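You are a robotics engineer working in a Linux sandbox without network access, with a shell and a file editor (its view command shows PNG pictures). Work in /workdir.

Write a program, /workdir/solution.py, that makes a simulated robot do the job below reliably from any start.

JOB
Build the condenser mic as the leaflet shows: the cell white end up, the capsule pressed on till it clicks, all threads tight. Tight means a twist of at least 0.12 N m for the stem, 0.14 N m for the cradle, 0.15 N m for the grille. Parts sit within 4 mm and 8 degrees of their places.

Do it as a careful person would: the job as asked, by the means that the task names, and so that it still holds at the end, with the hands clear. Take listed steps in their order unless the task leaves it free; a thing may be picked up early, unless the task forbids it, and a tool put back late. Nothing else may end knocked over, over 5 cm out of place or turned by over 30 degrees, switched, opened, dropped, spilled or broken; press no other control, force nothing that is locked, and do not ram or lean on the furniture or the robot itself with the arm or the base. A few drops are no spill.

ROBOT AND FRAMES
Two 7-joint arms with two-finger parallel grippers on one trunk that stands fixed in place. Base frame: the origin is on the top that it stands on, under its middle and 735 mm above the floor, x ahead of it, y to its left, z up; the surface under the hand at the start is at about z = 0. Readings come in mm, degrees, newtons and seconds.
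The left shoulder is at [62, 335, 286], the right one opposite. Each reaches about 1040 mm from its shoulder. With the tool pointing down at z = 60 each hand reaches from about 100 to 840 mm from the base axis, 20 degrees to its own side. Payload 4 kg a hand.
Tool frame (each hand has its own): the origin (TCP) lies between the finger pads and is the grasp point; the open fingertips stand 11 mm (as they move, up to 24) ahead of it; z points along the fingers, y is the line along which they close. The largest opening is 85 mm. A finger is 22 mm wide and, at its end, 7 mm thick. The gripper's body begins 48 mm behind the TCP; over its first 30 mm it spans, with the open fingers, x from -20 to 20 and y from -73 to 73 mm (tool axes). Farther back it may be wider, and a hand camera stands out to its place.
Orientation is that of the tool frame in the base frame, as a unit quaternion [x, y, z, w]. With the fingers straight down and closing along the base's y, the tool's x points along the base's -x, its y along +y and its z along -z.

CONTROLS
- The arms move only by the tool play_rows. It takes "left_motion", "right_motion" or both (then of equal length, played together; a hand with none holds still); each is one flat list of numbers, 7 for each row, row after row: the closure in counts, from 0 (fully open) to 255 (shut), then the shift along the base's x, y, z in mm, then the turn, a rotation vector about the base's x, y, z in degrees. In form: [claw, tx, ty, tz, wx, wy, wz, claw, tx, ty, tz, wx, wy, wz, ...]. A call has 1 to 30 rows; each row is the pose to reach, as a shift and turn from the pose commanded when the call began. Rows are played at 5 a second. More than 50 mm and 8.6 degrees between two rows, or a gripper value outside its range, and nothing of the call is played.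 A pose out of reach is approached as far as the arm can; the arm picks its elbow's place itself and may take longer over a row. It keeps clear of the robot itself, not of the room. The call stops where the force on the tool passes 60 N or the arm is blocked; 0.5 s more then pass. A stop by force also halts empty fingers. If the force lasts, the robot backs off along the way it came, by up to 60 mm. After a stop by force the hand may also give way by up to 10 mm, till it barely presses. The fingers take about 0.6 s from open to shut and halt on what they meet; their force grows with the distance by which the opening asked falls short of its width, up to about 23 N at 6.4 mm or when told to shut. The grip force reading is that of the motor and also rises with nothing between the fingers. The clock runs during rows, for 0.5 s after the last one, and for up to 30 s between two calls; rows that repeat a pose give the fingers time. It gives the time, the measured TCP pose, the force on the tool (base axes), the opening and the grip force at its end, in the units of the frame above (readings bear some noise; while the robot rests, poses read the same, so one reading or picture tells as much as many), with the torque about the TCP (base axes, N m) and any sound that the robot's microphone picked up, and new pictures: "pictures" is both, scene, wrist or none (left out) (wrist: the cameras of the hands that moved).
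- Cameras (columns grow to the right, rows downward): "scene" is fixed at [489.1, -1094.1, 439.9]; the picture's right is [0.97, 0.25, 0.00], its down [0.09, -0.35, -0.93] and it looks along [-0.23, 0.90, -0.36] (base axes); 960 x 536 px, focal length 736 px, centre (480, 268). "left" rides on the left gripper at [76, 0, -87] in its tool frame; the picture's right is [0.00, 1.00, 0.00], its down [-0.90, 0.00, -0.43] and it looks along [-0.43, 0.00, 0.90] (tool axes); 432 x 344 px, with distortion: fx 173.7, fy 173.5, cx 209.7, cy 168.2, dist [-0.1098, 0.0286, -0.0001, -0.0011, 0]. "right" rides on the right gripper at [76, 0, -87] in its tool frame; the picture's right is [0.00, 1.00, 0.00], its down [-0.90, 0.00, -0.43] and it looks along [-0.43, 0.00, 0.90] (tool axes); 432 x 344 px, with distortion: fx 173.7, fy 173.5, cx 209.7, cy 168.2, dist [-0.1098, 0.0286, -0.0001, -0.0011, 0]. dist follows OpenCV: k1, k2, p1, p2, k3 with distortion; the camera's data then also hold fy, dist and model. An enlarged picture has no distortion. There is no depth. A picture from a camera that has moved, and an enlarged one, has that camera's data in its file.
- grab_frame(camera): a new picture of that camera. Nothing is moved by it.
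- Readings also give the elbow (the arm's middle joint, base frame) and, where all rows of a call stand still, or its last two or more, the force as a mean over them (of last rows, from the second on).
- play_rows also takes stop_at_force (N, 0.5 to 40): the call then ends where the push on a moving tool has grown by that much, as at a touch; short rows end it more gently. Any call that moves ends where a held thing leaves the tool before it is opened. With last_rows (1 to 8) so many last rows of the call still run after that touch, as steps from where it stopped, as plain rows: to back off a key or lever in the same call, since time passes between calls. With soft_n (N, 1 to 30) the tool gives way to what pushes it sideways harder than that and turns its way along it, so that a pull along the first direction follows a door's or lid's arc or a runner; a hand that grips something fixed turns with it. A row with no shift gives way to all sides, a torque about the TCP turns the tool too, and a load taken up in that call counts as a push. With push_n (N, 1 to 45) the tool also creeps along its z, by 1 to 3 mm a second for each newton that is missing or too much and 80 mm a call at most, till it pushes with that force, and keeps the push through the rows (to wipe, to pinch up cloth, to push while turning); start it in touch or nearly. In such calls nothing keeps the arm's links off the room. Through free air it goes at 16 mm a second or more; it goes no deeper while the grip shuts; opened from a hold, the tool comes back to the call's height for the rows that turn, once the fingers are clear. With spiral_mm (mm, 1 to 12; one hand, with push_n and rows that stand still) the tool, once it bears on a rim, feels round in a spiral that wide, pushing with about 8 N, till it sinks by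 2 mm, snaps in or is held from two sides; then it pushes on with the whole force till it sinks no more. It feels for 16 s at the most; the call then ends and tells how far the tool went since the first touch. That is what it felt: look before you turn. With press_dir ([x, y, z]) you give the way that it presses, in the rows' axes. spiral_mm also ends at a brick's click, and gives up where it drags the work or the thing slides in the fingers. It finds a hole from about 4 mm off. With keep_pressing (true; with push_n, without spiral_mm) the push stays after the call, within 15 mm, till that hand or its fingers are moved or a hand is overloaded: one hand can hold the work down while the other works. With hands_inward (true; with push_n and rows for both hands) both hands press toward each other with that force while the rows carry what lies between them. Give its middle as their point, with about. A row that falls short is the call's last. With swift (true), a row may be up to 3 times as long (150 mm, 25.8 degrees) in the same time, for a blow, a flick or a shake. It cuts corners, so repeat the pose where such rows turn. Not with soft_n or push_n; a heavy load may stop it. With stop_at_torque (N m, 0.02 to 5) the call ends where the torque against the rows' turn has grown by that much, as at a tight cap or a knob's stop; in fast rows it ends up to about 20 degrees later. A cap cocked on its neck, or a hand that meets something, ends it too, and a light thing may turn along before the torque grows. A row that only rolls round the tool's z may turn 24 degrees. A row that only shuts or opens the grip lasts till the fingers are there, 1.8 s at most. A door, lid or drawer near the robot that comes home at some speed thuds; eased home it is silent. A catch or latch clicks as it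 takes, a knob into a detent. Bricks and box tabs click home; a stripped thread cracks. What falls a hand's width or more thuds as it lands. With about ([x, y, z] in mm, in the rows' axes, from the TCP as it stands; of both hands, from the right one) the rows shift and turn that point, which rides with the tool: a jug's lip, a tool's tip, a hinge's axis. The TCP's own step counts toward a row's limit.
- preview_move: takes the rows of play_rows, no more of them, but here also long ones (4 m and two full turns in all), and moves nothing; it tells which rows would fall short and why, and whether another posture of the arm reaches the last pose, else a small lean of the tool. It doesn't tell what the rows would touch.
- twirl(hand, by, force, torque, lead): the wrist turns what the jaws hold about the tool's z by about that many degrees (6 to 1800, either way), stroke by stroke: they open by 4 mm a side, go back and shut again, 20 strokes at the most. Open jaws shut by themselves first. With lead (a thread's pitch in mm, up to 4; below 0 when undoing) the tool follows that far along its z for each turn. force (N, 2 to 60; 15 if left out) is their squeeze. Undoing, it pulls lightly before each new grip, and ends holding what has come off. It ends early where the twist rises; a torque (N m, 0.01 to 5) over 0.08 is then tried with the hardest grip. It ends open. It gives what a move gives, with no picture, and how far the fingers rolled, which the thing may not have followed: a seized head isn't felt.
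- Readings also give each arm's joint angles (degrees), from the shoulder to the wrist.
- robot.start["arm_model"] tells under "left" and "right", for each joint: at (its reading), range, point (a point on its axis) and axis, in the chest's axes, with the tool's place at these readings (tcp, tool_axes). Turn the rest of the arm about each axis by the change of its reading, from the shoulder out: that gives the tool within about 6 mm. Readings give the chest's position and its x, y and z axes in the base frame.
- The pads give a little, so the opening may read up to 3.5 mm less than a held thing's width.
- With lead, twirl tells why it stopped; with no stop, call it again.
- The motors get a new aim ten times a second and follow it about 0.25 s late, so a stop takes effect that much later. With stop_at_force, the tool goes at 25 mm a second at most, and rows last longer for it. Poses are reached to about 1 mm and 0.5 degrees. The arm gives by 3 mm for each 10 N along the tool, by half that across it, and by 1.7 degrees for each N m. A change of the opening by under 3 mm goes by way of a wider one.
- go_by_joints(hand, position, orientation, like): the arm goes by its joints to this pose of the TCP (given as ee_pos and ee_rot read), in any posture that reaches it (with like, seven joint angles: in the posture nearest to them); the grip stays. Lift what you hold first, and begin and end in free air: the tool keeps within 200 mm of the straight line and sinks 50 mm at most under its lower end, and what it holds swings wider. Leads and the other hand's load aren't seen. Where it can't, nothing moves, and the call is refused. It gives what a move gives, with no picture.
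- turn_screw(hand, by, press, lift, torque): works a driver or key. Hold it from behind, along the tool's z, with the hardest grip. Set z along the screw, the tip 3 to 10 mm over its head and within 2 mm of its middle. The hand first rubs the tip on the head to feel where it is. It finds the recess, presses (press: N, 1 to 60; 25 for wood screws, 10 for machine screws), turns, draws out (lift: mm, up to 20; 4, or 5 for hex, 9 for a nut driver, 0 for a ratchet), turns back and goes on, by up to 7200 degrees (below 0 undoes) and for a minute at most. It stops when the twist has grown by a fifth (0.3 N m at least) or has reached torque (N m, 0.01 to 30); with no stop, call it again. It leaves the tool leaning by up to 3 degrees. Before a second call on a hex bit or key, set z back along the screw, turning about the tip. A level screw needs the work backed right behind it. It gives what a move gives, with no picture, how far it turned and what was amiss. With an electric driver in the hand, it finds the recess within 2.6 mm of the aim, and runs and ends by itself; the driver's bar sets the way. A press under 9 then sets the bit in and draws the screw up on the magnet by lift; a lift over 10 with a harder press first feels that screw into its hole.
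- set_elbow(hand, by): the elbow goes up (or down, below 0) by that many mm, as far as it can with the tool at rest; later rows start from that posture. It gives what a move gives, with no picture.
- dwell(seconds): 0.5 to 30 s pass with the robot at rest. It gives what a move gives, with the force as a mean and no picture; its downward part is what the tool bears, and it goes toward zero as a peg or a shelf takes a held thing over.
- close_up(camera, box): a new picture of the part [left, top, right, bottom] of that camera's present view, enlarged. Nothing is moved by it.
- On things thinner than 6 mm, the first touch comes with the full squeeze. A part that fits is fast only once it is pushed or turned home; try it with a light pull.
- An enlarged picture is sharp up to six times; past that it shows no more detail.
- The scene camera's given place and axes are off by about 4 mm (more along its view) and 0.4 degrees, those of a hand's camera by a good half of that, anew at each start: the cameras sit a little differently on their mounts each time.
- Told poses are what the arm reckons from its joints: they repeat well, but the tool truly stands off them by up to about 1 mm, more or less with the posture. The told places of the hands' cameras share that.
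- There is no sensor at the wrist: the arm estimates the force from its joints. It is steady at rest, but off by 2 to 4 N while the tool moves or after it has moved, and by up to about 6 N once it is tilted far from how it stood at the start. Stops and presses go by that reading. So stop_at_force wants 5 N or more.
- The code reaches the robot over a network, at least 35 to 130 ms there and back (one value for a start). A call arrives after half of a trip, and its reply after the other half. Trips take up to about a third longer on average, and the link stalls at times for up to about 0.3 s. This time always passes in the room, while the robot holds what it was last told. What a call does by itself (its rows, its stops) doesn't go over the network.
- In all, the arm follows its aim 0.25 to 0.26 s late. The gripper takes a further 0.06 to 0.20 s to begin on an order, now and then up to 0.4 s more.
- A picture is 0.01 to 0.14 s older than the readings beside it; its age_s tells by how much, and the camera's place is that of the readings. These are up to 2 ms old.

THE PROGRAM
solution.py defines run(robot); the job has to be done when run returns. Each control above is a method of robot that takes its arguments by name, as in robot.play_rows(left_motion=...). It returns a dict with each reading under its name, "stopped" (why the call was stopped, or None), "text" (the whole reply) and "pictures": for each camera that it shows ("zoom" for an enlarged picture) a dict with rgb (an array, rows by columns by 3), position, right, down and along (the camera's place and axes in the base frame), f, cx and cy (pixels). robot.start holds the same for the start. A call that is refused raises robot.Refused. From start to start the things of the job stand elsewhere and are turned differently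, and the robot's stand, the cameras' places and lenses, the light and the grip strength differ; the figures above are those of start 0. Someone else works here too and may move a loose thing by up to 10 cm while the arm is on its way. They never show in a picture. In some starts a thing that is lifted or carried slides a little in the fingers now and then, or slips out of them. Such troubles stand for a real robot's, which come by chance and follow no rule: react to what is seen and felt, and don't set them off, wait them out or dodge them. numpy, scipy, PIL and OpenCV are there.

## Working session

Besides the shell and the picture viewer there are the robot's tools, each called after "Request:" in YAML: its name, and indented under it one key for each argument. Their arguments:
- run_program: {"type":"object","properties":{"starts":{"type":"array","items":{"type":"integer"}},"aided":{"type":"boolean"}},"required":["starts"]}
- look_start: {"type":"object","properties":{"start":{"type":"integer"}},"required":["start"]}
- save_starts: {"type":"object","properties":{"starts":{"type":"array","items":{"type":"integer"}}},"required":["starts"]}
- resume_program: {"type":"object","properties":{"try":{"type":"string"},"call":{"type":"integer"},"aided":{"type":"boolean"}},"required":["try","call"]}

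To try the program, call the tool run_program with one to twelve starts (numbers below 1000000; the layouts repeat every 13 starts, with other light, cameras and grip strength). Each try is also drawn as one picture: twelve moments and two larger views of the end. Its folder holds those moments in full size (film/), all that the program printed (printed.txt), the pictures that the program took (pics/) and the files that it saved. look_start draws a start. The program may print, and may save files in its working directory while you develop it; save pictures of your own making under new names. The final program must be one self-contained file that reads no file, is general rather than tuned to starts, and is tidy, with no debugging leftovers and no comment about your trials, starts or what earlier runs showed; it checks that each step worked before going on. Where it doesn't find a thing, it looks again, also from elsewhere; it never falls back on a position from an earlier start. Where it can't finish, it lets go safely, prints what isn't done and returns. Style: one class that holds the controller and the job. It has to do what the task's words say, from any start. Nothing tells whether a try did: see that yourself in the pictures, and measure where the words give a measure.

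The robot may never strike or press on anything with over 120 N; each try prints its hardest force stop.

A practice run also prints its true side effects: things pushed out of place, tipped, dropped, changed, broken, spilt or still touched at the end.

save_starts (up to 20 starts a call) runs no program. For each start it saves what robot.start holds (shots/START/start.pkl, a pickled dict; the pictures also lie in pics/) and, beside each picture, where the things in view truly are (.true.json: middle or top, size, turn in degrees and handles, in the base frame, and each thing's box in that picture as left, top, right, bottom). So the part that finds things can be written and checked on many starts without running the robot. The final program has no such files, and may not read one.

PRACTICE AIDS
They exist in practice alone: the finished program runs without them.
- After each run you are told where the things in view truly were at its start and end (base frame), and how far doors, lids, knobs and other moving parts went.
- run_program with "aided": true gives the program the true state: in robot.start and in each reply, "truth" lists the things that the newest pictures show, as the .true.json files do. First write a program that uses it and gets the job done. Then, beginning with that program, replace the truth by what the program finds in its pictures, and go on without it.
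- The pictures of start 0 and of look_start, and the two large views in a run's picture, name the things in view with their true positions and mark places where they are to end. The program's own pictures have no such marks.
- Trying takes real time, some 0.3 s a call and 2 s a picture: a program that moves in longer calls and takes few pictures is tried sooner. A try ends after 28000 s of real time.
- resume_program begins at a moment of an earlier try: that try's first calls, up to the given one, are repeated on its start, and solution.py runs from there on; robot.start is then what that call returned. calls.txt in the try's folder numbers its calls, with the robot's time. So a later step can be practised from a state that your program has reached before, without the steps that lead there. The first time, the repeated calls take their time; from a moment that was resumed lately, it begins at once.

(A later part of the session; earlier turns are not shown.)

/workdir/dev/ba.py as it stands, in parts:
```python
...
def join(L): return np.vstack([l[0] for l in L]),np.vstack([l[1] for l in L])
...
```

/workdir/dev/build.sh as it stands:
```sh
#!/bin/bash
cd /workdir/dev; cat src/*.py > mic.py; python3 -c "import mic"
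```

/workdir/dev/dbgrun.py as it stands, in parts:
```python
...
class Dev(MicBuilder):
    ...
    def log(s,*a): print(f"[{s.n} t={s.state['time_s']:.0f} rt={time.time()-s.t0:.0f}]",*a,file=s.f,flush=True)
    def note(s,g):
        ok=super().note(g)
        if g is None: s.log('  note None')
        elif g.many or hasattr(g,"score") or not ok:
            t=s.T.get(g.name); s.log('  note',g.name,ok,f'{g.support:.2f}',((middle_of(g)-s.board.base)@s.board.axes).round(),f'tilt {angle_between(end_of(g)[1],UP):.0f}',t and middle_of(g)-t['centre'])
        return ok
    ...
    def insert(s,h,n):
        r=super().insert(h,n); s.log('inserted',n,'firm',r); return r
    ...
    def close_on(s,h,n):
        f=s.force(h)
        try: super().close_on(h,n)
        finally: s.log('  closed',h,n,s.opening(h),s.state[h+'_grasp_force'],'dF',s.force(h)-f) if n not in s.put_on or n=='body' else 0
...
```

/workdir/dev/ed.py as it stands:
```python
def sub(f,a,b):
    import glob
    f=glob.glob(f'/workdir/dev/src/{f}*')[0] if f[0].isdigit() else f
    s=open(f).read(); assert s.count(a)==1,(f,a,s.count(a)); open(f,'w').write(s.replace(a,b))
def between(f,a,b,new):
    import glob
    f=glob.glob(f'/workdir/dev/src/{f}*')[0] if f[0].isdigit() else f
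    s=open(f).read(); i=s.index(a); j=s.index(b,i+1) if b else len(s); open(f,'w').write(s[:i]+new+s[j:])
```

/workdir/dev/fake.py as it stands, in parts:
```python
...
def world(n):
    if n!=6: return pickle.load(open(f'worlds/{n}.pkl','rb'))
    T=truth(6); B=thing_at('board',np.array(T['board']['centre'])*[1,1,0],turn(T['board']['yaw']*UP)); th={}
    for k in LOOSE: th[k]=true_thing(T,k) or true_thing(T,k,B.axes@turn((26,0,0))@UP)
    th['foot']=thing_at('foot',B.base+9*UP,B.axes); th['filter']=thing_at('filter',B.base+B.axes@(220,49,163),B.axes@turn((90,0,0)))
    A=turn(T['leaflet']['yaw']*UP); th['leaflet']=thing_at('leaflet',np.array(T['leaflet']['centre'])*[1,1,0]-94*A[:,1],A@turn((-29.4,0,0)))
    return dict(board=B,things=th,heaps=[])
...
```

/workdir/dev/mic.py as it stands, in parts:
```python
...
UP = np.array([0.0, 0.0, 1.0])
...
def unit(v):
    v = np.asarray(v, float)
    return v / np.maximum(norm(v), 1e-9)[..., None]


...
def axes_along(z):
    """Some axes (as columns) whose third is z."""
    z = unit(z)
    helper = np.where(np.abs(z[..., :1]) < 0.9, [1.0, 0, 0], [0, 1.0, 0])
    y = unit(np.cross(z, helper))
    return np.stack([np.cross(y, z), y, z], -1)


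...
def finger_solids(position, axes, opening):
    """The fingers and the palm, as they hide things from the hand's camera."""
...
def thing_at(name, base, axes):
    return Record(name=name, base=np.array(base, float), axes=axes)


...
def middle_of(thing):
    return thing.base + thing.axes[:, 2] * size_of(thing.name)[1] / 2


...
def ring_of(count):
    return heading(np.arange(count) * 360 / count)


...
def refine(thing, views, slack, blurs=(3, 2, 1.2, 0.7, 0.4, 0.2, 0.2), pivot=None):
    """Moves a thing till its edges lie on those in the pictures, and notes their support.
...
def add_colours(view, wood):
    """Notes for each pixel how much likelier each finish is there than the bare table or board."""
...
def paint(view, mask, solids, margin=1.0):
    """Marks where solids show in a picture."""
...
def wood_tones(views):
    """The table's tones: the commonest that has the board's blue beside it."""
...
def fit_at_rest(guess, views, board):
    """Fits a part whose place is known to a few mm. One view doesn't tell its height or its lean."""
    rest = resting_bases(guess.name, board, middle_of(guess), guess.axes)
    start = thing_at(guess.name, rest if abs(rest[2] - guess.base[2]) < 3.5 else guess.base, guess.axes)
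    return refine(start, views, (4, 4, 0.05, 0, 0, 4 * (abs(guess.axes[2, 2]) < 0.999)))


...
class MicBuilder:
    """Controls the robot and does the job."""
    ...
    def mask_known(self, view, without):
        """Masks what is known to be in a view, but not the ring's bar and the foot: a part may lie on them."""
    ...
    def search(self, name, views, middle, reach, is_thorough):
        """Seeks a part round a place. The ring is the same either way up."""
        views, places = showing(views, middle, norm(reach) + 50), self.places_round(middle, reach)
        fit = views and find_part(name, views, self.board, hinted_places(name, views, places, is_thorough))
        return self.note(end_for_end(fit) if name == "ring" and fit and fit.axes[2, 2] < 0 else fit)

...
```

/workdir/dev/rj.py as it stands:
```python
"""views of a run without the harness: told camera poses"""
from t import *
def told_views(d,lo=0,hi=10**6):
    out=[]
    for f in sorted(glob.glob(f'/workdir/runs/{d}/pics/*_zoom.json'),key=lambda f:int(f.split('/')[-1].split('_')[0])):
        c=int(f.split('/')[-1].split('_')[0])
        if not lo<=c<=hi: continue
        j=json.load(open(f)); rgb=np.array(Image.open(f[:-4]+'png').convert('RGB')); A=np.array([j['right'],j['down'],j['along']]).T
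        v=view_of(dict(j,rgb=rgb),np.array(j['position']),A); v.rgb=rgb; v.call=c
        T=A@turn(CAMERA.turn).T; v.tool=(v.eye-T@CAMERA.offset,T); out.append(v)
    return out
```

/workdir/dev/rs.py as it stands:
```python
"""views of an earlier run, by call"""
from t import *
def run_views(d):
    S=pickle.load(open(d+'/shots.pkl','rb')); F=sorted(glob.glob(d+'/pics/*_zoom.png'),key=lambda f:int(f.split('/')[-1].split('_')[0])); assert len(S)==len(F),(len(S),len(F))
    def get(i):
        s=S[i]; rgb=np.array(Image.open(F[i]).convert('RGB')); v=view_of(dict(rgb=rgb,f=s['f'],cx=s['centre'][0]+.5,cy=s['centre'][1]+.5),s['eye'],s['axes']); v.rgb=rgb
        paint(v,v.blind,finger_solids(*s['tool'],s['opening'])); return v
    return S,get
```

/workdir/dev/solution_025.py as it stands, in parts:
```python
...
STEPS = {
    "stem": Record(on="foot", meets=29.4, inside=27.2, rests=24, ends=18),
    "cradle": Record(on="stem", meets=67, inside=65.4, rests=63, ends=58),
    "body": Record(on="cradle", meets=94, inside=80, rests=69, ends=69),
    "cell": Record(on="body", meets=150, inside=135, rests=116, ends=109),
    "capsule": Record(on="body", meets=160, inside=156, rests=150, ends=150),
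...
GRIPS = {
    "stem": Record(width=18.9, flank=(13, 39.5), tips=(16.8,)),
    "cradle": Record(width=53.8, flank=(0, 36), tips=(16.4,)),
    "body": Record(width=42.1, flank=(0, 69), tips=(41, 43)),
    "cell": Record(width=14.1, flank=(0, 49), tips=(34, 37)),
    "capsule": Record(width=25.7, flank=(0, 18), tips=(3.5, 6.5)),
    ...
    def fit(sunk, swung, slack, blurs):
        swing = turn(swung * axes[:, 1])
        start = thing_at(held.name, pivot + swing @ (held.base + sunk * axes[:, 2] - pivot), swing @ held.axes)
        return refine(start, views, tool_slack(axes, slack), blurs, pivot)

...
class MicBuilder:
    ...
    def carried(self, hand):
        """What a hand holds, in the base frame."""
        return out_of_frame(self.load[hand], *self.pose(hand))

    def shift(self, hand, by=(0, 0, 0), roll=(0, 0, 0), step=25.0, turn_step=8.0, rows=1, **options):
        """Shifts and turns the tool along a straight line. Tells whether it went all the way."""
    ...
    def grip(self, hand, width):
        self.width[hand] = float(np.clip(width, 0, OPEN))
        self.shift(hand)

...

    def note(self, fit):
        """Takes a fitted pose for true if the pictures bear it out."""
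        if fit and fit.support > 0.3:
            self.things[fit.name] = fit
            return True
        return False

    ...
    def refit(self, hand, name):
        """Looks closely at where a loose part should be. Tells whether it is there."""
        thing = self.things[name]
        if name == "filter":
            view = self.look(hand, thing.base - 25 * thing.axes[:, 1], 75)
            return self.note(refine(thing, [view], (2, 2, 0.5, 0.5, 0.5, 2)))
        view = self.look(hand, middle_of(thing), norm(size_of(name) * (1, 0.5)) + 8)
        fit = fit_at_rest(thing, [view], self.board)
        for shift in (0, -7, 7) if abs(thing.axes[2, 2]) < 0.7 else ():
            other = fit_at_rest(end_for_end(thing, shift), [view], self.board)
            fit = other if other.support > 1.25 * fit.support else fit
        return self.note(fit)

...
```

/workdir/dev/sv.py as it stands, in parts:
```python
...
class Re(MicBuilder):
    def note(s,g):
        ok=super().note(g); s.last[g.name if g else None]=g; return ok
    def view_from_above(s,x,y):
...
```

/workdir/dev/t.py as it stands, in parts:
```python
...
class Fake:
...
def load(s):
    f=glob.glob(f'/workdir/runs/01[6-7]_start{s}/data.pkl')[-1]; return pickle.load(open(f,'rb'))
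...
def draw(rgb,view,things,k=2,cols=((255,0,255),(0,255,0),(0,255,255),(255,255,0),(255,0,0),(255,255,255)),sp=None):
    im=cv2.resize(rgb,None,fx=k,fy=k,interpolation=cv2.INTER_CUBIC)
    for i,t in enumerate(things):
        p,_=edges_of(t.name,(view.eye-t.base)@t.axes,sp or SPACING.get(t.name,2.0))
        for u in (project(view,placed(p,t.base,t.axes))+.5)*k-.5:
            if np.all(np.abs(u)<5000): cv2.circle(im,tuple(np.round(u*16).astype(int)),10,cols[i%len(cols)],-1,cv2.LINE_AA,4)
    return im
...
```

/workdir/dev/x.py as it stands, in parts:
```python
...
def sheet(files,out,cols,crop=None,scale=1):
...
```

```bash
cd /workdir/dev; export OMP_NUM_THREADS=1 OPENBLAS_NUM_THREADS=1; sed -i "s/if g is None: s.log('  note None')/if not g: s.log('  note None')/" dbgrun.py; (python3 sv.py 024_start3 024_start4 024_start6 024_start11 024_start26 024_start33 024_start34 > o1.txt 2>&1 &  python3 sv.py 023_start2 023_start5 023_start12 022_start7 022_start9 021_start1 020_start10 > o2.txt 2>&1; wait); cut -c1-260 o1.txt o2.txt
```

```text
024_start3 35s foot 1.9 0/0 s0.52 | filter 1.2 0/0 s0.60 | cradle 2.2 0/0 s0.73 | body 2.2 0/0 s0.68 | grille 1.5 14/14 s0.66 | cell 1.0 0/0 s0.77 | capsule 2.1 0/0 s0.55 | ring 1.4 0/0 s0.70 | stem 2.0 70/71 s0.51
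024_start4 31s foot 0.9 0/0 s0.43 | filter 1.1 0/0 s0.55 | cradle 1.3 0/0 s0.54 | body 0.7 0/0 s0.53 | grille 1.2 0/0 s0.38 | cell 1.2 0/0 s0.52 | capsule 1.3 180/180 s0.62 | ring 1.2 0/0 s0.58 | stem 0.7 0/0 s0.35
024_start6 27s foot 0.7 0/0 s0.45 | filter 0.7 0/0 s0.61 | cradle 0.9 0/0 s0.65 | body 0.7 0/0 s0.63 | grille 0.3 0/0 s0.57 | cell 1.1 0/0 s0.64 | capsule 2.4 27/26 s0.65 | ring 1.0 0/0 s0.61 | stem 0.4 0/0 s0.40
024_start11 28s foot 0.5 0/0 s0.48 | filter 1.2 0/0 s0.60 | cradle 1.0 0/0 s0.68 | body 1.1 0/0 s0.61 | grille 0.9 0/0 s0.64 | cell 1.4 89/90 s0.66 | capsule 2.8 0/0 s0.38 | ring 1.3 0/0 s0.70 | stem 1.3 0/0 s0.54
024_start26 38s foot 1.2 0/0 s0.45 | filter 2.5 0/0 s0.62 | cradle 1.4 0/0 s0.64 | body 0.3 0/0 s0.55 | grille 1.7 88/90 s0.61 | cell 0.9 0/0 s0.57 | capsule 1.7 0/0 s0.34 | ring 1.7 0/0 s0.61 | stem 0.7 0/0 s0.50
024_start33 35s foot 1.0 0/0 s0.46 | filter 0.9 0/0 s0.56 | cradle 1.5 0/0 s0.63 | body 1.2 0/0 s0.69 | grille 1.9 0/0 s0.48 | cell 1.7 0/0 s0.63 | capsule 2.6 0/0 s0.52 | ring 2.0 0/0 s0.56 | stem 1.6 0/0 s0.48
024_start34 36s foot 1.5 0/0 s0.45 | filter 1.5 0/0 s0.51 | cradle 0.7 0/0 s0.70 | body 0.9 0/0 s0.64 | grille 2.0 0/0 s0.49 | cell 1.7 88/90 s0.66 | capsule 2.4 0/0 s0.58 | ring 2.4 0/0 s0.57 | stem 1.7 0/0 s0.40
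264.708
023_start2 36s foot 1.6 0/0 s0.43 | filter 0.9 0/0 s0.54 | cradle 1.4 0/0 s0.57 | body 0.9 0/0 s0.57 | grille 1.4 0/0 s0.49 | cell 2.8 0/0 s0.64 | capsule 1.2 0/0 s0.50 | ring 2.1 0/0 s0.58 | stem 1.6 0/0 s0.49
023_start5 29s foot 1.4 0/0 s0.46 | filter 1.6 0/0 s0.58 | cradle 1.8 19/17 s0.66 | body 1.5 0/0 s0.65 | grille 1.4 0/0 s0.67 | cell 1.2 0/0 s0.62 | capsule 0.5 0/0 s0.51 | ring 1.6 0/0 s0.59 | stem 1.2 0/0 s0.53
023_start12 32s foot 2.0 0/0 s0.50 | filter 1.8 0/0 s0.63 | cradle 1.2 0/0 s0.70 | body 0.9 0/0 s0.66 | grille 1.7 0/0 s0.70 | cell 1.3 0/0 s0.70 | capsule 3.3 0/0 s0.48 BAD [ 3.13  1.09 -0.11] | ring 2.8 0/0 s0.62 | stem 3.9 89/91 s0.45 BAD [-0.63  2.74  2.71
022_start7 36s foot 1.4 0/0 s0.48 | filter 0.4 0/0 s0.58 | cradle 1.4 0/0 s0.68 | body 1.7 0/0 s0.71 | grille 1.2 0/0 s0.52 | cell 1.0 0/0 s0.71 | capsule 0.4 0/0 s0.50 | ring 0.5 0/0 s0.60 | stem 1.2 0/0 s0.51
022_start9 35s foot 1.1 0/0 s0.48 | filter 0.9 0/0 s0.58 | cradle 1.1 0/0 s0.65 | body 0.8 0/0 s0.65 | grille 0.5 0/0 s0.50 | cell 1.3 0/0 s0.62 | capsule 1.5 0/0 s0.58 | ring 1.5 0/0 s0.63 | stem 1.4 0/0 s0.56
021_start1 32s foot 0.5 0/0 s0.45 | filter 0.2 0/0 s0.54 | cradle 1.7 0/0 s0.64 | body 1.1 0/0 s0.59 | grille 0.8 0/0 s0.51 | cell 1.5 0/0 s0.67 | capsule 1.4 0/0 s0.50 | ring 1.9 0/0 s0.56 | stem 1.1 0/0 s0.52
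020_start10 36s foot 2.2 0/0 s0.50 | filter 1.5 0/0 s0.63 | cradle 1.5 0/0 s0.73 | body 2.5 0/0 s0.62 | grille 1.5 0/0 s0.57 | cell 1.4 0/0 s0.73 | capsule 1.1 0/0 s0.51 | ring 2.0 0/0 s0.64 | stem 1.6 0/0 s0.59
265.204
```

```bash
cd /workdir/runs; python3 - <<'E'
for d in ('025_start42','025_start51','025_start49'):
    L=[l.split() for l in open(d+'/calls.txt')]
    s=''.join({'close_up':'c','play_rows':'p','go_by_joints':'J','grab_frame':'g'}.get(l[3],'?') for l in L if len(l)>3)
    import re
    print(d,[(m.start(),m.group()) for m in re.finditer('c{7,}',s)])
E
```

```text
025_start42 [(13, 'ccccccc'), (431, 'ccccccc'), (447, 'cccccccc')]
025_start51 [(13, 'ccccccc'), (65, 'ccccccc'), (76, 'ccccccc')]
025_start49 [(13, 'ccccccc'), (309, 'cccccccc')]
```

```bash
cd /workdir/dev; python3 - <<'E'
from x import sheet
import glob,cv2,numpy as np
from PIL import Image
ims=[]
for d,rng in(('025_start42',[431,436,447,448,452,458,459,460,461,462,463,464,465,466,467,468]),('025_start51',[59,60,65,70,76,81,86,87,88,89,90,91,92])):
    n=0
    for c in rng:
        f=glob.glob(f'/workdir/runs/{d}/pics/{c+1:03d}_zoom.png')
        if f and n<6:
            im=np.array(Image.open(f[0]).convert('RGB')); cv2.putText(im,f'{d[-2:]} {c+1}',(4,16),0,.6,(255,255,0)); ims.append(im); n+=1
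sheet(ims,'/tmp/a.png',4,scale=.7)
E
sed -n '425,470p' ../runs/025_start42/calls.txt | awk '{printf "%s:%s ",$1,substr($4,1,1)}'; echo; sed -n '55,95p' ../runs/025_start51/calls.txt | awk '{printf "%s:%s ",$1,substr($4,1,1)}'
```

```text
425:p 426:p 427:p 428:c 429:p 430:g 431:g 432:c 433:c 434:c 435:c 436:c 437:c 438:c 439:p 440:p 441:g 442:g 443:p 444:g 445:g 446:g 447:g 448:c 449:c 450:c 451:c 452:c 453:c 454:c 455:c 456:p 457:p 458:p 459:g 460:g 461:c 462:p 463:p 464:p 465:p 466:c 467:p 468:p 469:p 470:p 
55:p 56:g 57:g 58:c 59:p 60:p 61:p 62:p 63:p 64:p 65:p 66:c 67:c 68:c 69:c 70:c 71:c 72:c 73:p 74:p 75:p 76:g 77:c 78:c 79:c 80:c 81:c 82:c 83:c 84:p 85:p 86:p 87:g 88:c 89:p 90:p 91:p 92:p 93:c 94:p 95:p 
```

View /tmp/a.png

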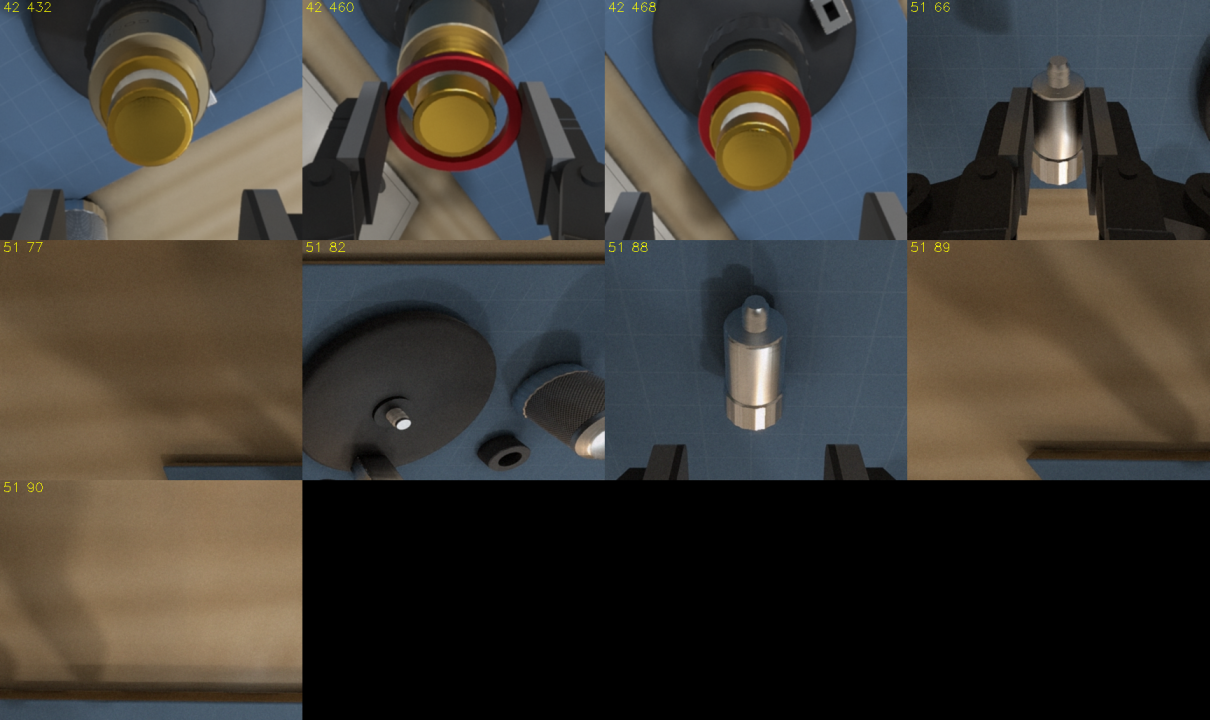

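```bash
cd /workdir/dev; python3 - <<'E'
from x import sheet
import glob,cv2,numpy as np
from PIL import Image
ims=[]
for d,rng in(('025_start42',[432,448,449,461,466]),('025_start51',[58,66,77,78,88,93])):
    C=[int(l.split()[0]) for l in open(f'/workdir/runs/{d}/calls.txt') if 'close_up' in l]
    F=sorted(glob.glob(f'/workdir/runs/{d}/pics/*_zoom.png'),key=lambda f:int(f.split('/')[-1].split('_')[0]))
    for c in rng:
        im=np.array(Image.open(F[C.index(c)]).convert('RGB')); cv2.putText(im,f'{d[-2:]} {c}',(4,16),0,.6,(255,255,0)); ims.append(im)
sheet(ims,'/tmp/a.png',4,scale=.7)
E
```

```text
(no output)
```

View /tmp/a.png

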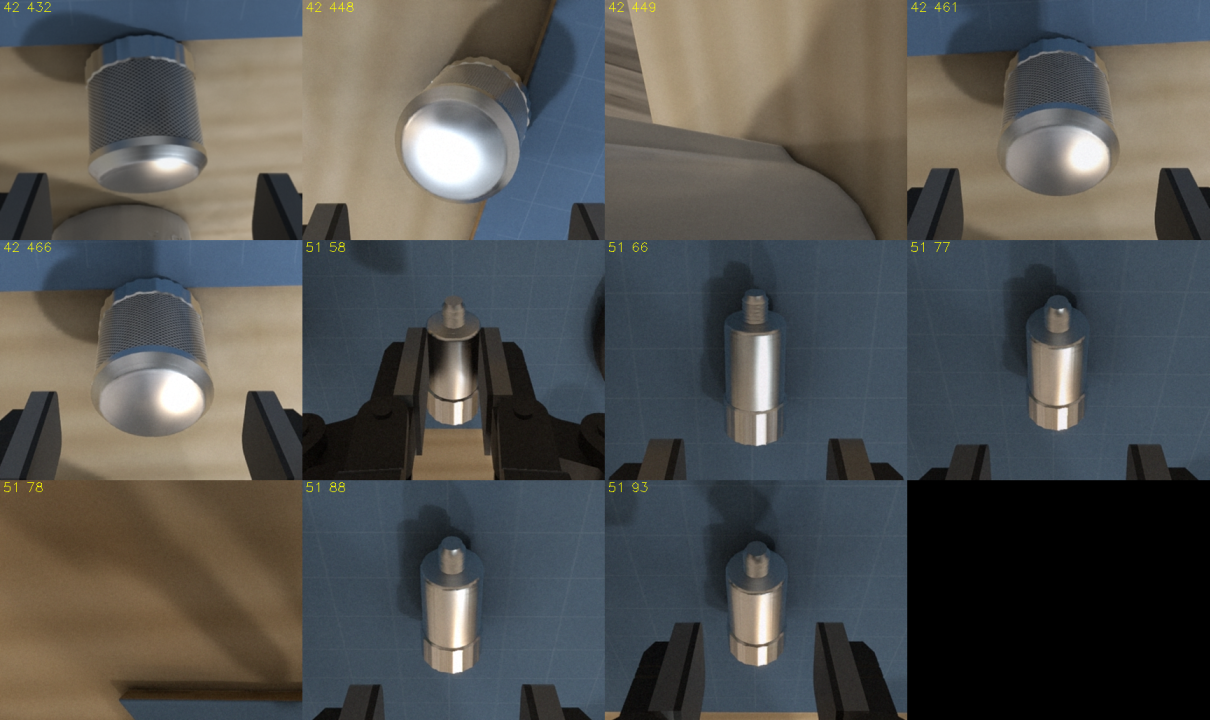

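```bash
cd /workdir/dev; export OMP_NUM_THREADS=1 OPENBLAS_NUM_THREADS=1; cat > t8.py <<'E'
from rj import *
from fake import world
def views(d,cs):
    C=[int(l.split()[0]) for l in open(f'/workdir/runs/{d}/calls.txt') if 'close_up' in l]
    F=[int(f.split('/')[-1].split('_')[0]) for f in sorted(glob.glob(f'/workdir/runs/{d}/pics/*_zoom.png'),key=lambda f:int(f.split('/')[-1].split('_')[0]))]
    return [told_views(d,F[C.index(c)],F[C.index(c)])[0] for c in cs]
ims=[]
for d,n,name,seek,close,op in(('025_start42',3,'grille',range(433,439),[432,448,461,466],55),('025_start51',12,'stem',range(67,73),[66,77,88,93],31)):
    W=world(n); m=MicBuilder(Fake(n)); m.board=W['board']; m.things={k:W['things'][k] for k in('foot','leaflet')}; m.board.foot=m.things['foot']
    G=views(d,seek); wood=wood_tones([v for v in told_views(d,6,30) if v.f>200])
    Cl=views(d,close)
    for v in G+Cl: paint(v,v.blind,finger_solids(*v.tool,op)); add_colours(v,wood); m.mask_known(v,without=[name])
    v=Cl[0]; ray=v.axes@np.r_[(np.array([216,172])-v.centre)/v.f,1]; P=v.eye+ray*(20-v.eye[2])/ray[2]
    print(m.search(name,G,P,(60,60),False)); g=m.things[name]; print(middle_of(g),g.axes[:,2],g.support)
    for v in Cl:
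        f=fit_at_rest(g,[v],m.board); f2=fit_at_rest(f,[v],m.board); f3=refine(f,[v],(3,3,3,5,5,5)); print('  ',middle_of(f),f.axes[:,2],round(f.support,2),round(f2.support,2),round(f3.support,2),f3.axes[:,2])
        ims.append(draw(v.rgb,v,[f],k=1))
sheet(ims,'/tmp/a.png',4,scale=.8)
E
python3 t8.py
```

```text
True
[ 176.34 -230.     24.13] [0. 0. 1.] 0.3583956859556522
   [ 176.92 -229.45   24.5 ] [0. 0. 1.] 0.3 0.3 0.3 [-0.03  0.02  1.  ]
   [ 177.87 -226.77   24.5 ] [0. 0. 1.] 0.19 0.21 0.57 [-0.17 -0.17  0.97]
   [ 174.08 -230.37   24.5 ] [0. 0. 1.] 0.23 0.31 0.3 [0.01 0.03 1.  ]
   [ 173.93 -230.65   24.5 ] [0. 0. 1.] 0.24 0.3 0.33 [0.02 0.05 1.  ]
FalseTraceback (most recent call last):
  File "/workdir/dev/t8.py", line 14, in <module>
    print(m.search(name,G,P,(60,60),False)); g=m.things[name]; print(middle_of(g),g.axes[:,2],g.support)
                                               ~~~~~~~~^^^^^^
KeyError: 'stem'
```

View /tmp/a.png

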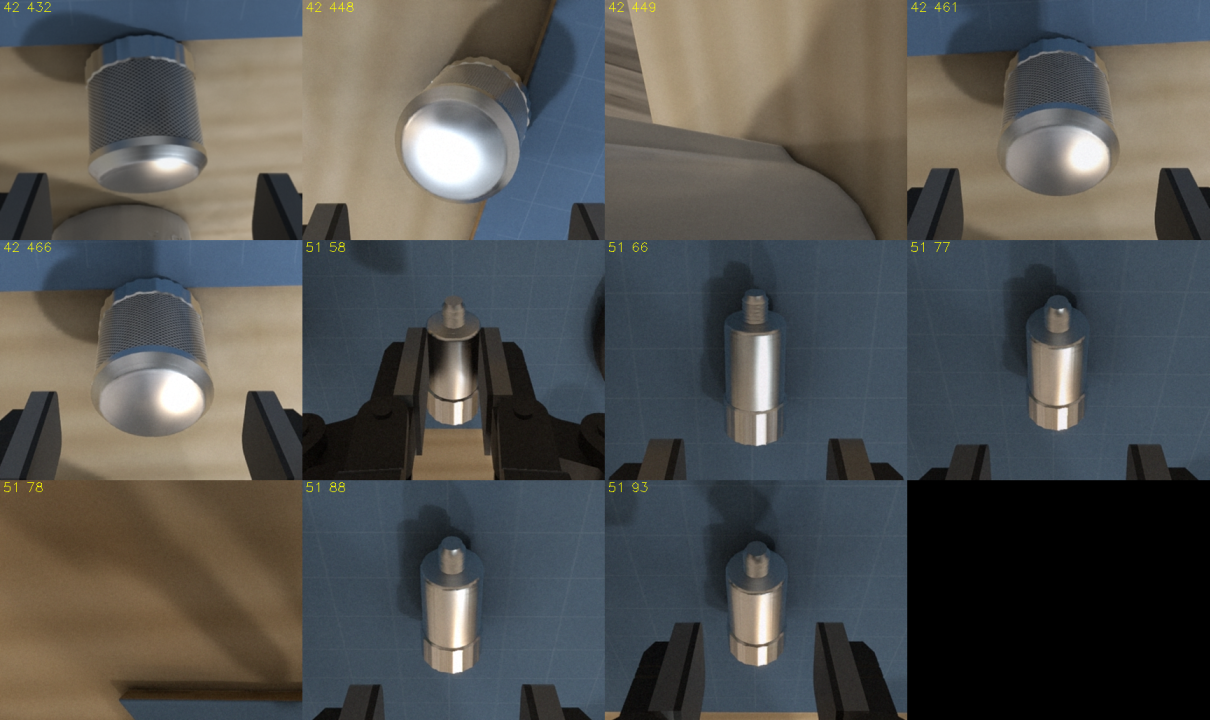

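```bash
cd /workdir/dev; export OMP_NUM_THREADS=1 OPENBLAS_NUM_THREADS=1; cat > t9.py <<'E'
from rj import *
from fake import world
exec(open('t8.py').read().split('ims=[]')[0])
ims=[]
W=world(12); Cl=views('025_start51',[66,77,88,93])
for v in Cl:
    paint(v,v.blind,finger_solids(*v.tool,31)); ray=v.axes@np.r_[(np.array([216,172])-v.centre)/v.f,1]; P=v.eye+ray*(33.5-v.eye[2])/ray[2]
    F=[fit_at_rest(thing_at('stem',P*(1,1,0)+9*UP+d,np.eye(3)),[v],W['board']) for d in (0,*2*ring_of(6))]
    f=max(F,key=lambda f:f.support); print(middle_of(f),np.round([g.support for g in F],2),[ (g.base-f.base)[:2].round(1) for g in F[:3]]); ims.append(draw(v.rgb,v,[F[0]],k=1)); ims.append(draw(v.rgb,v,[f],k=1))
W=world(3); v=views('025_start42',[432])[0]; paint(v,v.blind,finger_solids(*v.tool,55)); g=W['things']['grille']; print(middle_of(g),g.axes[:,2])
F=[fit_at_rest(thing_at('grille',g.base+d,g.axes),[v],W['board']) for d in (0,*2*ring_of(6))]; print(np.round([g.support for g in F],2)); ims.append(draw(v.rgb,v,[F[0]],k=1))
f=refine(F[0],[v],(3,3,2,5,5,5)); print(f.support,middle_of(f),f.axes[:,2]); ims.append(draw(v.rgb,v,[f],k=1))
sheet(ims,'/tmp/a.png',4,scale=.8)
E
python3 t9.py; cat ../runs/02[2-4]*/log.txt | grep "fit_at_rest" | awk '{for(i=1;i<=NF;i++) if($i=="sup"){print $(i-1),$(i+1)}}' | sort | awk '{a[$1]=a[$1]" "$2} END{for(k in a) print k,substr(a[k],1,110)}'
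```

```text
capsule  0.03 0.26 0.27 0.27 0.34 0.35 0.36 0.37 0.45 0.46 0.46 0.47 0.48 0.48 0.48 0.48 0.50 0.51 0.51 0.51 0.52 0.52
cradle  0.04 0.48 0.48 0.49 0.50 0.51 0.51 0.51 0.52 0.52 0.52 0.52 0.53 0.53 0.53 0.54 0.55 0.55 0.55 0.56 0.58 0.58
cell  0.32 0.34 0.34 0.35 0.37 0.37 0.42 0.45 0.48 0.48 0.49 0.50 0.50 0.50 0.50 0.51 0.51 0.52 0.52 0.54 0.54 0.55
body  0.02 0.10 0.53 0.53 0.56 0.57 0.57 0.57 0.58 0.61 0.61 0.62 0.62 0.65 0.65 0.66 0.66 0.66 0.67 0.67 0.67 0.67
grille  0.22 0.22 0.23 0.24 0.26 0.30 0.30 0.40 0.41 0.43 0.43 0.44 0.44 0.44 0.46 0.46 0.46 0.48 0.49 0.51 0.51 0.51
ring  0.28 0.66 0.67 0.67 0.68 0.69 0.69 0.70 0.71 0.72 0.73 0.73 0.73 0.73 0.74 0.74 0.74 0.75 0.75 0.75 0.76 0.76
stem  0.20 0.25 0.26 0.26 0.27 0.28 0.28 0.29 0.29 0.29 0.30 0.30 0.31 0.31 0.32 0.35 0.36 0.38 0.39 0.39 0.40 0.42Traceback (most recent call last):
  File "/workdir/dev/t9.py", line 8, in <module>
    F=[fit_at_rest(thing_at('stem',P*(1,1,0)+9*UP+d,np.eye(3)),[v],W['board']) for d in (0,*2*ring_of(6))]
       ~~~~~~~~~~~^^^^^^^^^^^^^^^^^^^^^^^^^^^^^^^^^^^^^^^^^^^^^^^^^^^^^^^^^^^^
  File "/workdir/dev/mic.py", line 841, in fit_at_rest
    rest = resting_bases(guess.name, board, middle_of(guess), guess.axes)
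  File "/workdir/dev/mic.py", line 524, in resting_bases
    return bases + (ground_height(board, shell) - shell[..., 2]).max(-1)[..., None] * UP
                    ~~~~~~~~~~~~~^^^^^^^^^^^^^^
  File "/workdir/dev/mic.py", line 514, in ground_height
    if board.foot:
       ^^^^^^^^^^
AttributeError: 'types.SimpleNamespace' object has no attribute 'foot'
```

View /tmp/a.png

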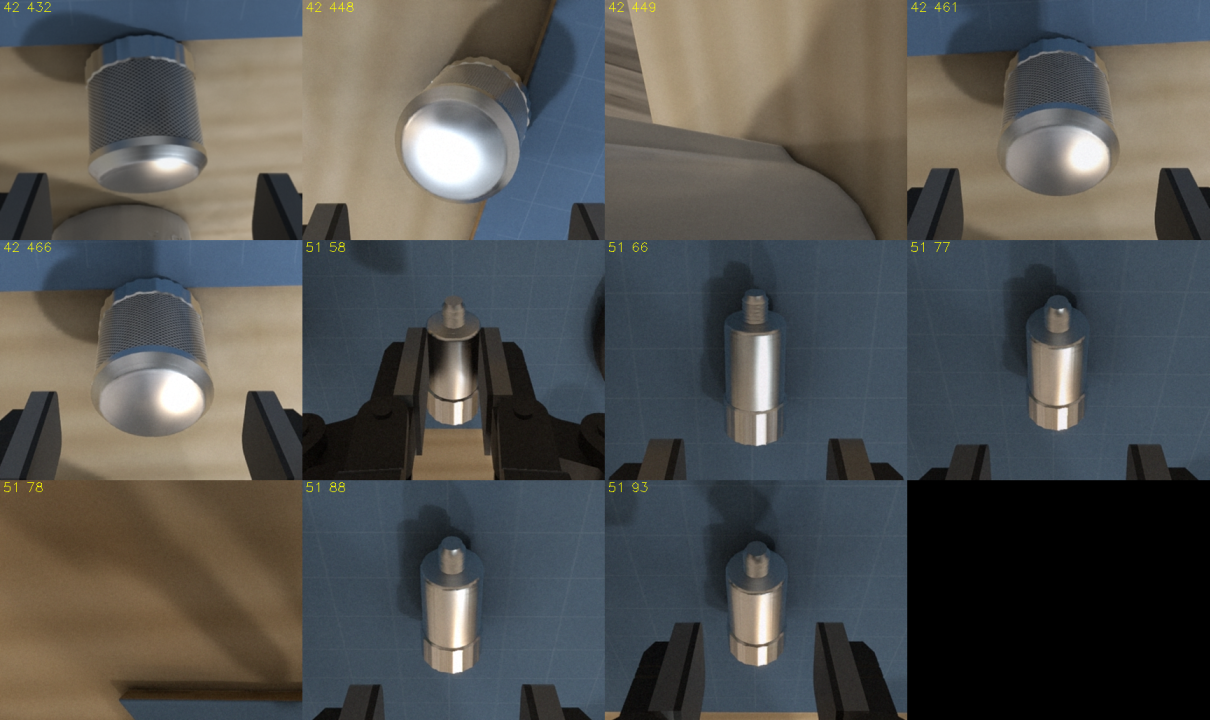

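```bash
cd /workdir/dev; export OMP_NUM_THREADS=1 OPENBLAS_NUM_THREADS=1; sed -i "s/W=world(12);/W=world(12); W['board'].foot=None;/; s/W=world(3); v=/W=world(3); W['board'].foot=None; v=/" t9.py; python3 t9.py; grep -h "note.*False" ../runs/02[2-4]*/log.txt | cut -c1-120
```

```text
[ 260.45 -105.3    33.5 ] [0.11 0.12 0.15 0.14 0.16 0.14 0.16] [array([7.3, 0.1]), array([9.1, 2.8]), array([8.9, 3.3])]
[272.18 -99.24  33.5 ] [0.13 0.1  0.1  0.12 0.11 0.11 0.1 ] [array([0., 0.]), array([1.4, 1. ]), array([-0.9,  0.1])]
[273.42 -95.3   33.5 ] [0.13 0.09 0.13 0.11 0.11 0.13 0.09] [array([-1.3, -4.3]), array([ 2.2, -2.7]), array([0., 0.])]
[276.32 -97.5   33.5 ] [0.13 0.13 0.09 0.12 0.1  0.09 0.13] [array([-3.6,  3.8]), array([0., 0.]), array([-3.8,  4.8])]
[ 176.33 -225.63   28.71] [-0.18 -0.18  0.97]
[0.51 0.51 0.49 0.51 0.51 0.51 0.51]
0.5310785875162882 [ 178.86 -226.6    28.59] [-0.17 -0.17  0.97]
[240 t=350 rt=561]   note cradle False 0.04 [-246.   10.   27.] tilt 0 [-11.98  69.95  -0.  ]
[396 t=512 rt=830]   note capsule False 0.03 [ -52. -181.   10.] tilt 0 [ -3.2  -69.21  -0.5 ]
[418 t=572 rt=857]   note ring False 0.28 [251. -44.  20.] tilt 0 [0.46 0.51 1.02]
[146 t=219 rt=420]   note stem False 0.23 [  3. -60.  31.] tilt 87 [-32.9  -39.59 -21.46]
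[264 t=410 rt=698]   note body False 0.10 [-239.   72.   49.] tilt 0 [13.92 61.17 -0.5 ]
[480 t=655 rt=1055]   note grille False 0.24 [-160.    5.   34.] tilt 0 [ 0.35 11.45 -0.5 ]
[227 t=336 rt=544]   note body False 0.02 [  -5. -187.   41.] tilt 0 [-55.46 -79.16  -0.5 ]
```

```bash
cd /workdir/dev; export OMP_NUM_THREADS=1 OPENBLAS_NUM_THREADS=1; cat > t9.py <<'E'
from rj import *
from fake import world
exec(open('t8.py').read().split('ims=[]')[0])
ims=[]
W=world(12); W['board'].foot=None; Cl=views('025_start51',[66,77,88,93])
for v in Cl:
    paint(v,v.blind,finger_solids(*v.tool,31)); ray=v.axes@np.r_[(np.array([216,172])-v.centre)/v.f,1]; P=v.eye+ray*(19-v.eye[2])/ray[2]
    ax=unit(v.tool[1][:,0]*(1,1,0))
    F=[fit_at_rest(thing_at('stem',P-24.5*ax+d,axes_along(ax)),[v],W['board']) for d in (0,*2*ring_of(6))]
    f=max(F,key=lambda f:f.support); print(middle_of(f),np.round([g.support for g in F],2),[ (g.base-f.base)[:2].round(1) for g in F[:4]]); ims.append(draw(v.rgb,v,[F[0]],k=1)); ims.append(draw(v.rgb,v,[f],k=1))
sheet(ims,'/tmp/a.png',4,scale=.8)
E
python3 t9.py
```

```text
[ 260.4  -109.77   19.3 ] [0.31 0.31 0.31 0.26 0.28 0.31 0.31] [array([-0.1,  0. ]), array([0., 0.]), array([-0.1,  0. ]), array([-0.4,  0.4])]
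[ 260.43 -109.69   19.3 ] [0.37 0.37 0.37 0.37 0.37 0.37 0.37] [array([-0.,  0.]), array([0., 0.]), array([-0.,  0.]), array([-0.1,  0.1])]
[ 260.41 -109.9    19.3 ] [0.36 0.37 0.37 0.37 0.37 0.37 0.37] [array([0., 0.]), array([ 0.1, -0.1]), array([0., 0.]), array([-0. ,  0.1])]
[ 260.44 -109.74   19.3 ] [0.36 0.36 0.36 0.36 0.36 0.36 0.36] [array([ 0., -0.]), array([ 0., -0.]), array([ 0., -0.]), array([0., 0.])]
```

View /tmp/a.png

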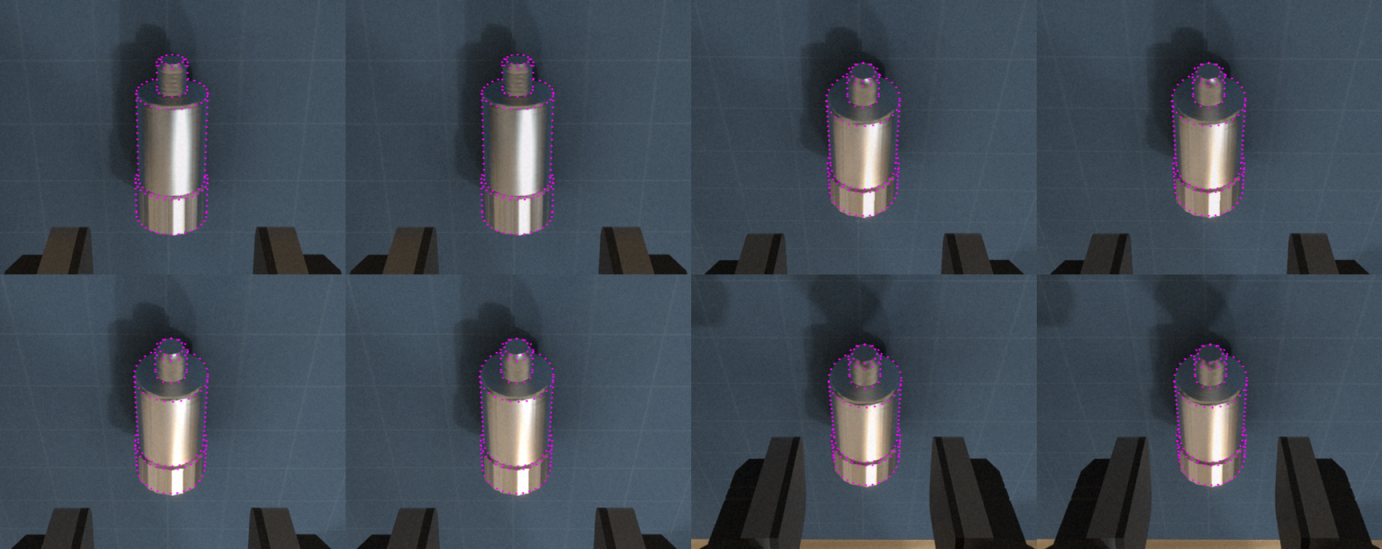

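```bash
cd /workdir/dev; export OMP_NUM_THREADS=1 OPENBLAS_NUM_THREADS=1; python3 - <<'E'
from ed import *
sub('60','''    def note(self, fit):
        """Takes a fitted pose for true if the pictures bear it out."""
        if fit and fit.support > 0.3:''','''    def note(self, fit, least_support=0.3):
        """Takes a fitted pose for true if the pictures bear it out."""
        if fit and fit.support > least_support:''')
sub('60','''            fit = other if other.support > 1.25 * fit.support else fit
        return self.note(fit)''','''            fit = other if other.support > 1.25 * fit.support else fit
        return self.note(fit, 0.22 if name == "stem" else 0.3)  # the stem's flanks mirror the board''')
sub('dbgrun.py','''    def note(s,g):
        ok=super().note(g)''','''    def note(s,g,*a):
        ok=super().note(g,*a)''')
sub('sv.py','''    def note(s,g):
        ok=super().note(g)''','''    def note(s,g,*a):
        ok=super().note(g,*a)''')
E
./build.sh
cat > drop.py <<'E'
"""recovery test: the harness opens the fingers once on the way, for some of the parts"""
import dbgrun
from dbgrun import *
dbgrun.LIMIT=4200
class Drop(Dev):
    def __init__(s,robot):
        super().__init__(robot)
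        s.rng=np.random.default_rng(int(robot.start['pictures']['scene']['rgb'].sum())%100000)
        s.todo=list(s.rng.choice(['stem','cradle','body','cell','capsule','ring','grille'],3,replace=False,p=np.array([1,1,1,1,1,1.3,1.3])/7.6)); s.log('TO DROP',s.todo)
    def swing(s,hand,start,end,*a,**k):
        L=s.load[hand]
        if L and L.name in s.todo:
            s.todo.remove(L.name); share=s.rng.choice([0,0.25,0.5,0.7])
            if share: super().swing(hand,start,start+share*(end-start))
            s.log('DROP',L.name,share,((middle_of(s.carried(hand))-s.board.base)@s.board.axes).round())
            s.grip(hand,GRIPS[L.name].width+8); s.shift(hand,rows=2); s.close_on(hand,L.name)
        return super().swing(hand,start,end,*a,**k)
    def survey(s):
        super().survey()
        s.log('SURVEYED missing',[(n,((np.array(s.T[n]['centre'])-s.board.base)@s.board.axes).round(),s.T[n]['tilt'],s.T[n]['call']) for n in STEPS if n not in s.things and n in s.T])
def run(robot): dbgrun.run(robot,Drop)
E
cat > ../solution.py <<'E'
import sys
sys.path.insert(0, '/workdir/dev')
from drop import run
E
python3 fake.py 3 2>&1 | tail -5; free -m
```

```text
  grille  right cost 62 tilt 23 slant 38 ('-> ', array([-160.,    5.,    9.]), array([0., 0., 1.])) t=3.9
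  grille  right cost 18 tilt 0 slant 0  t=0.2
  filter  right cost 44 tilt 2 slant 90  t=0.1
The microphone is built.
  done 8 moves 53 27s
               total        used        free      shared  buff/cache   available
Mem:            3984         352        3432          13         435        3632
Swap:              0           0           0
```

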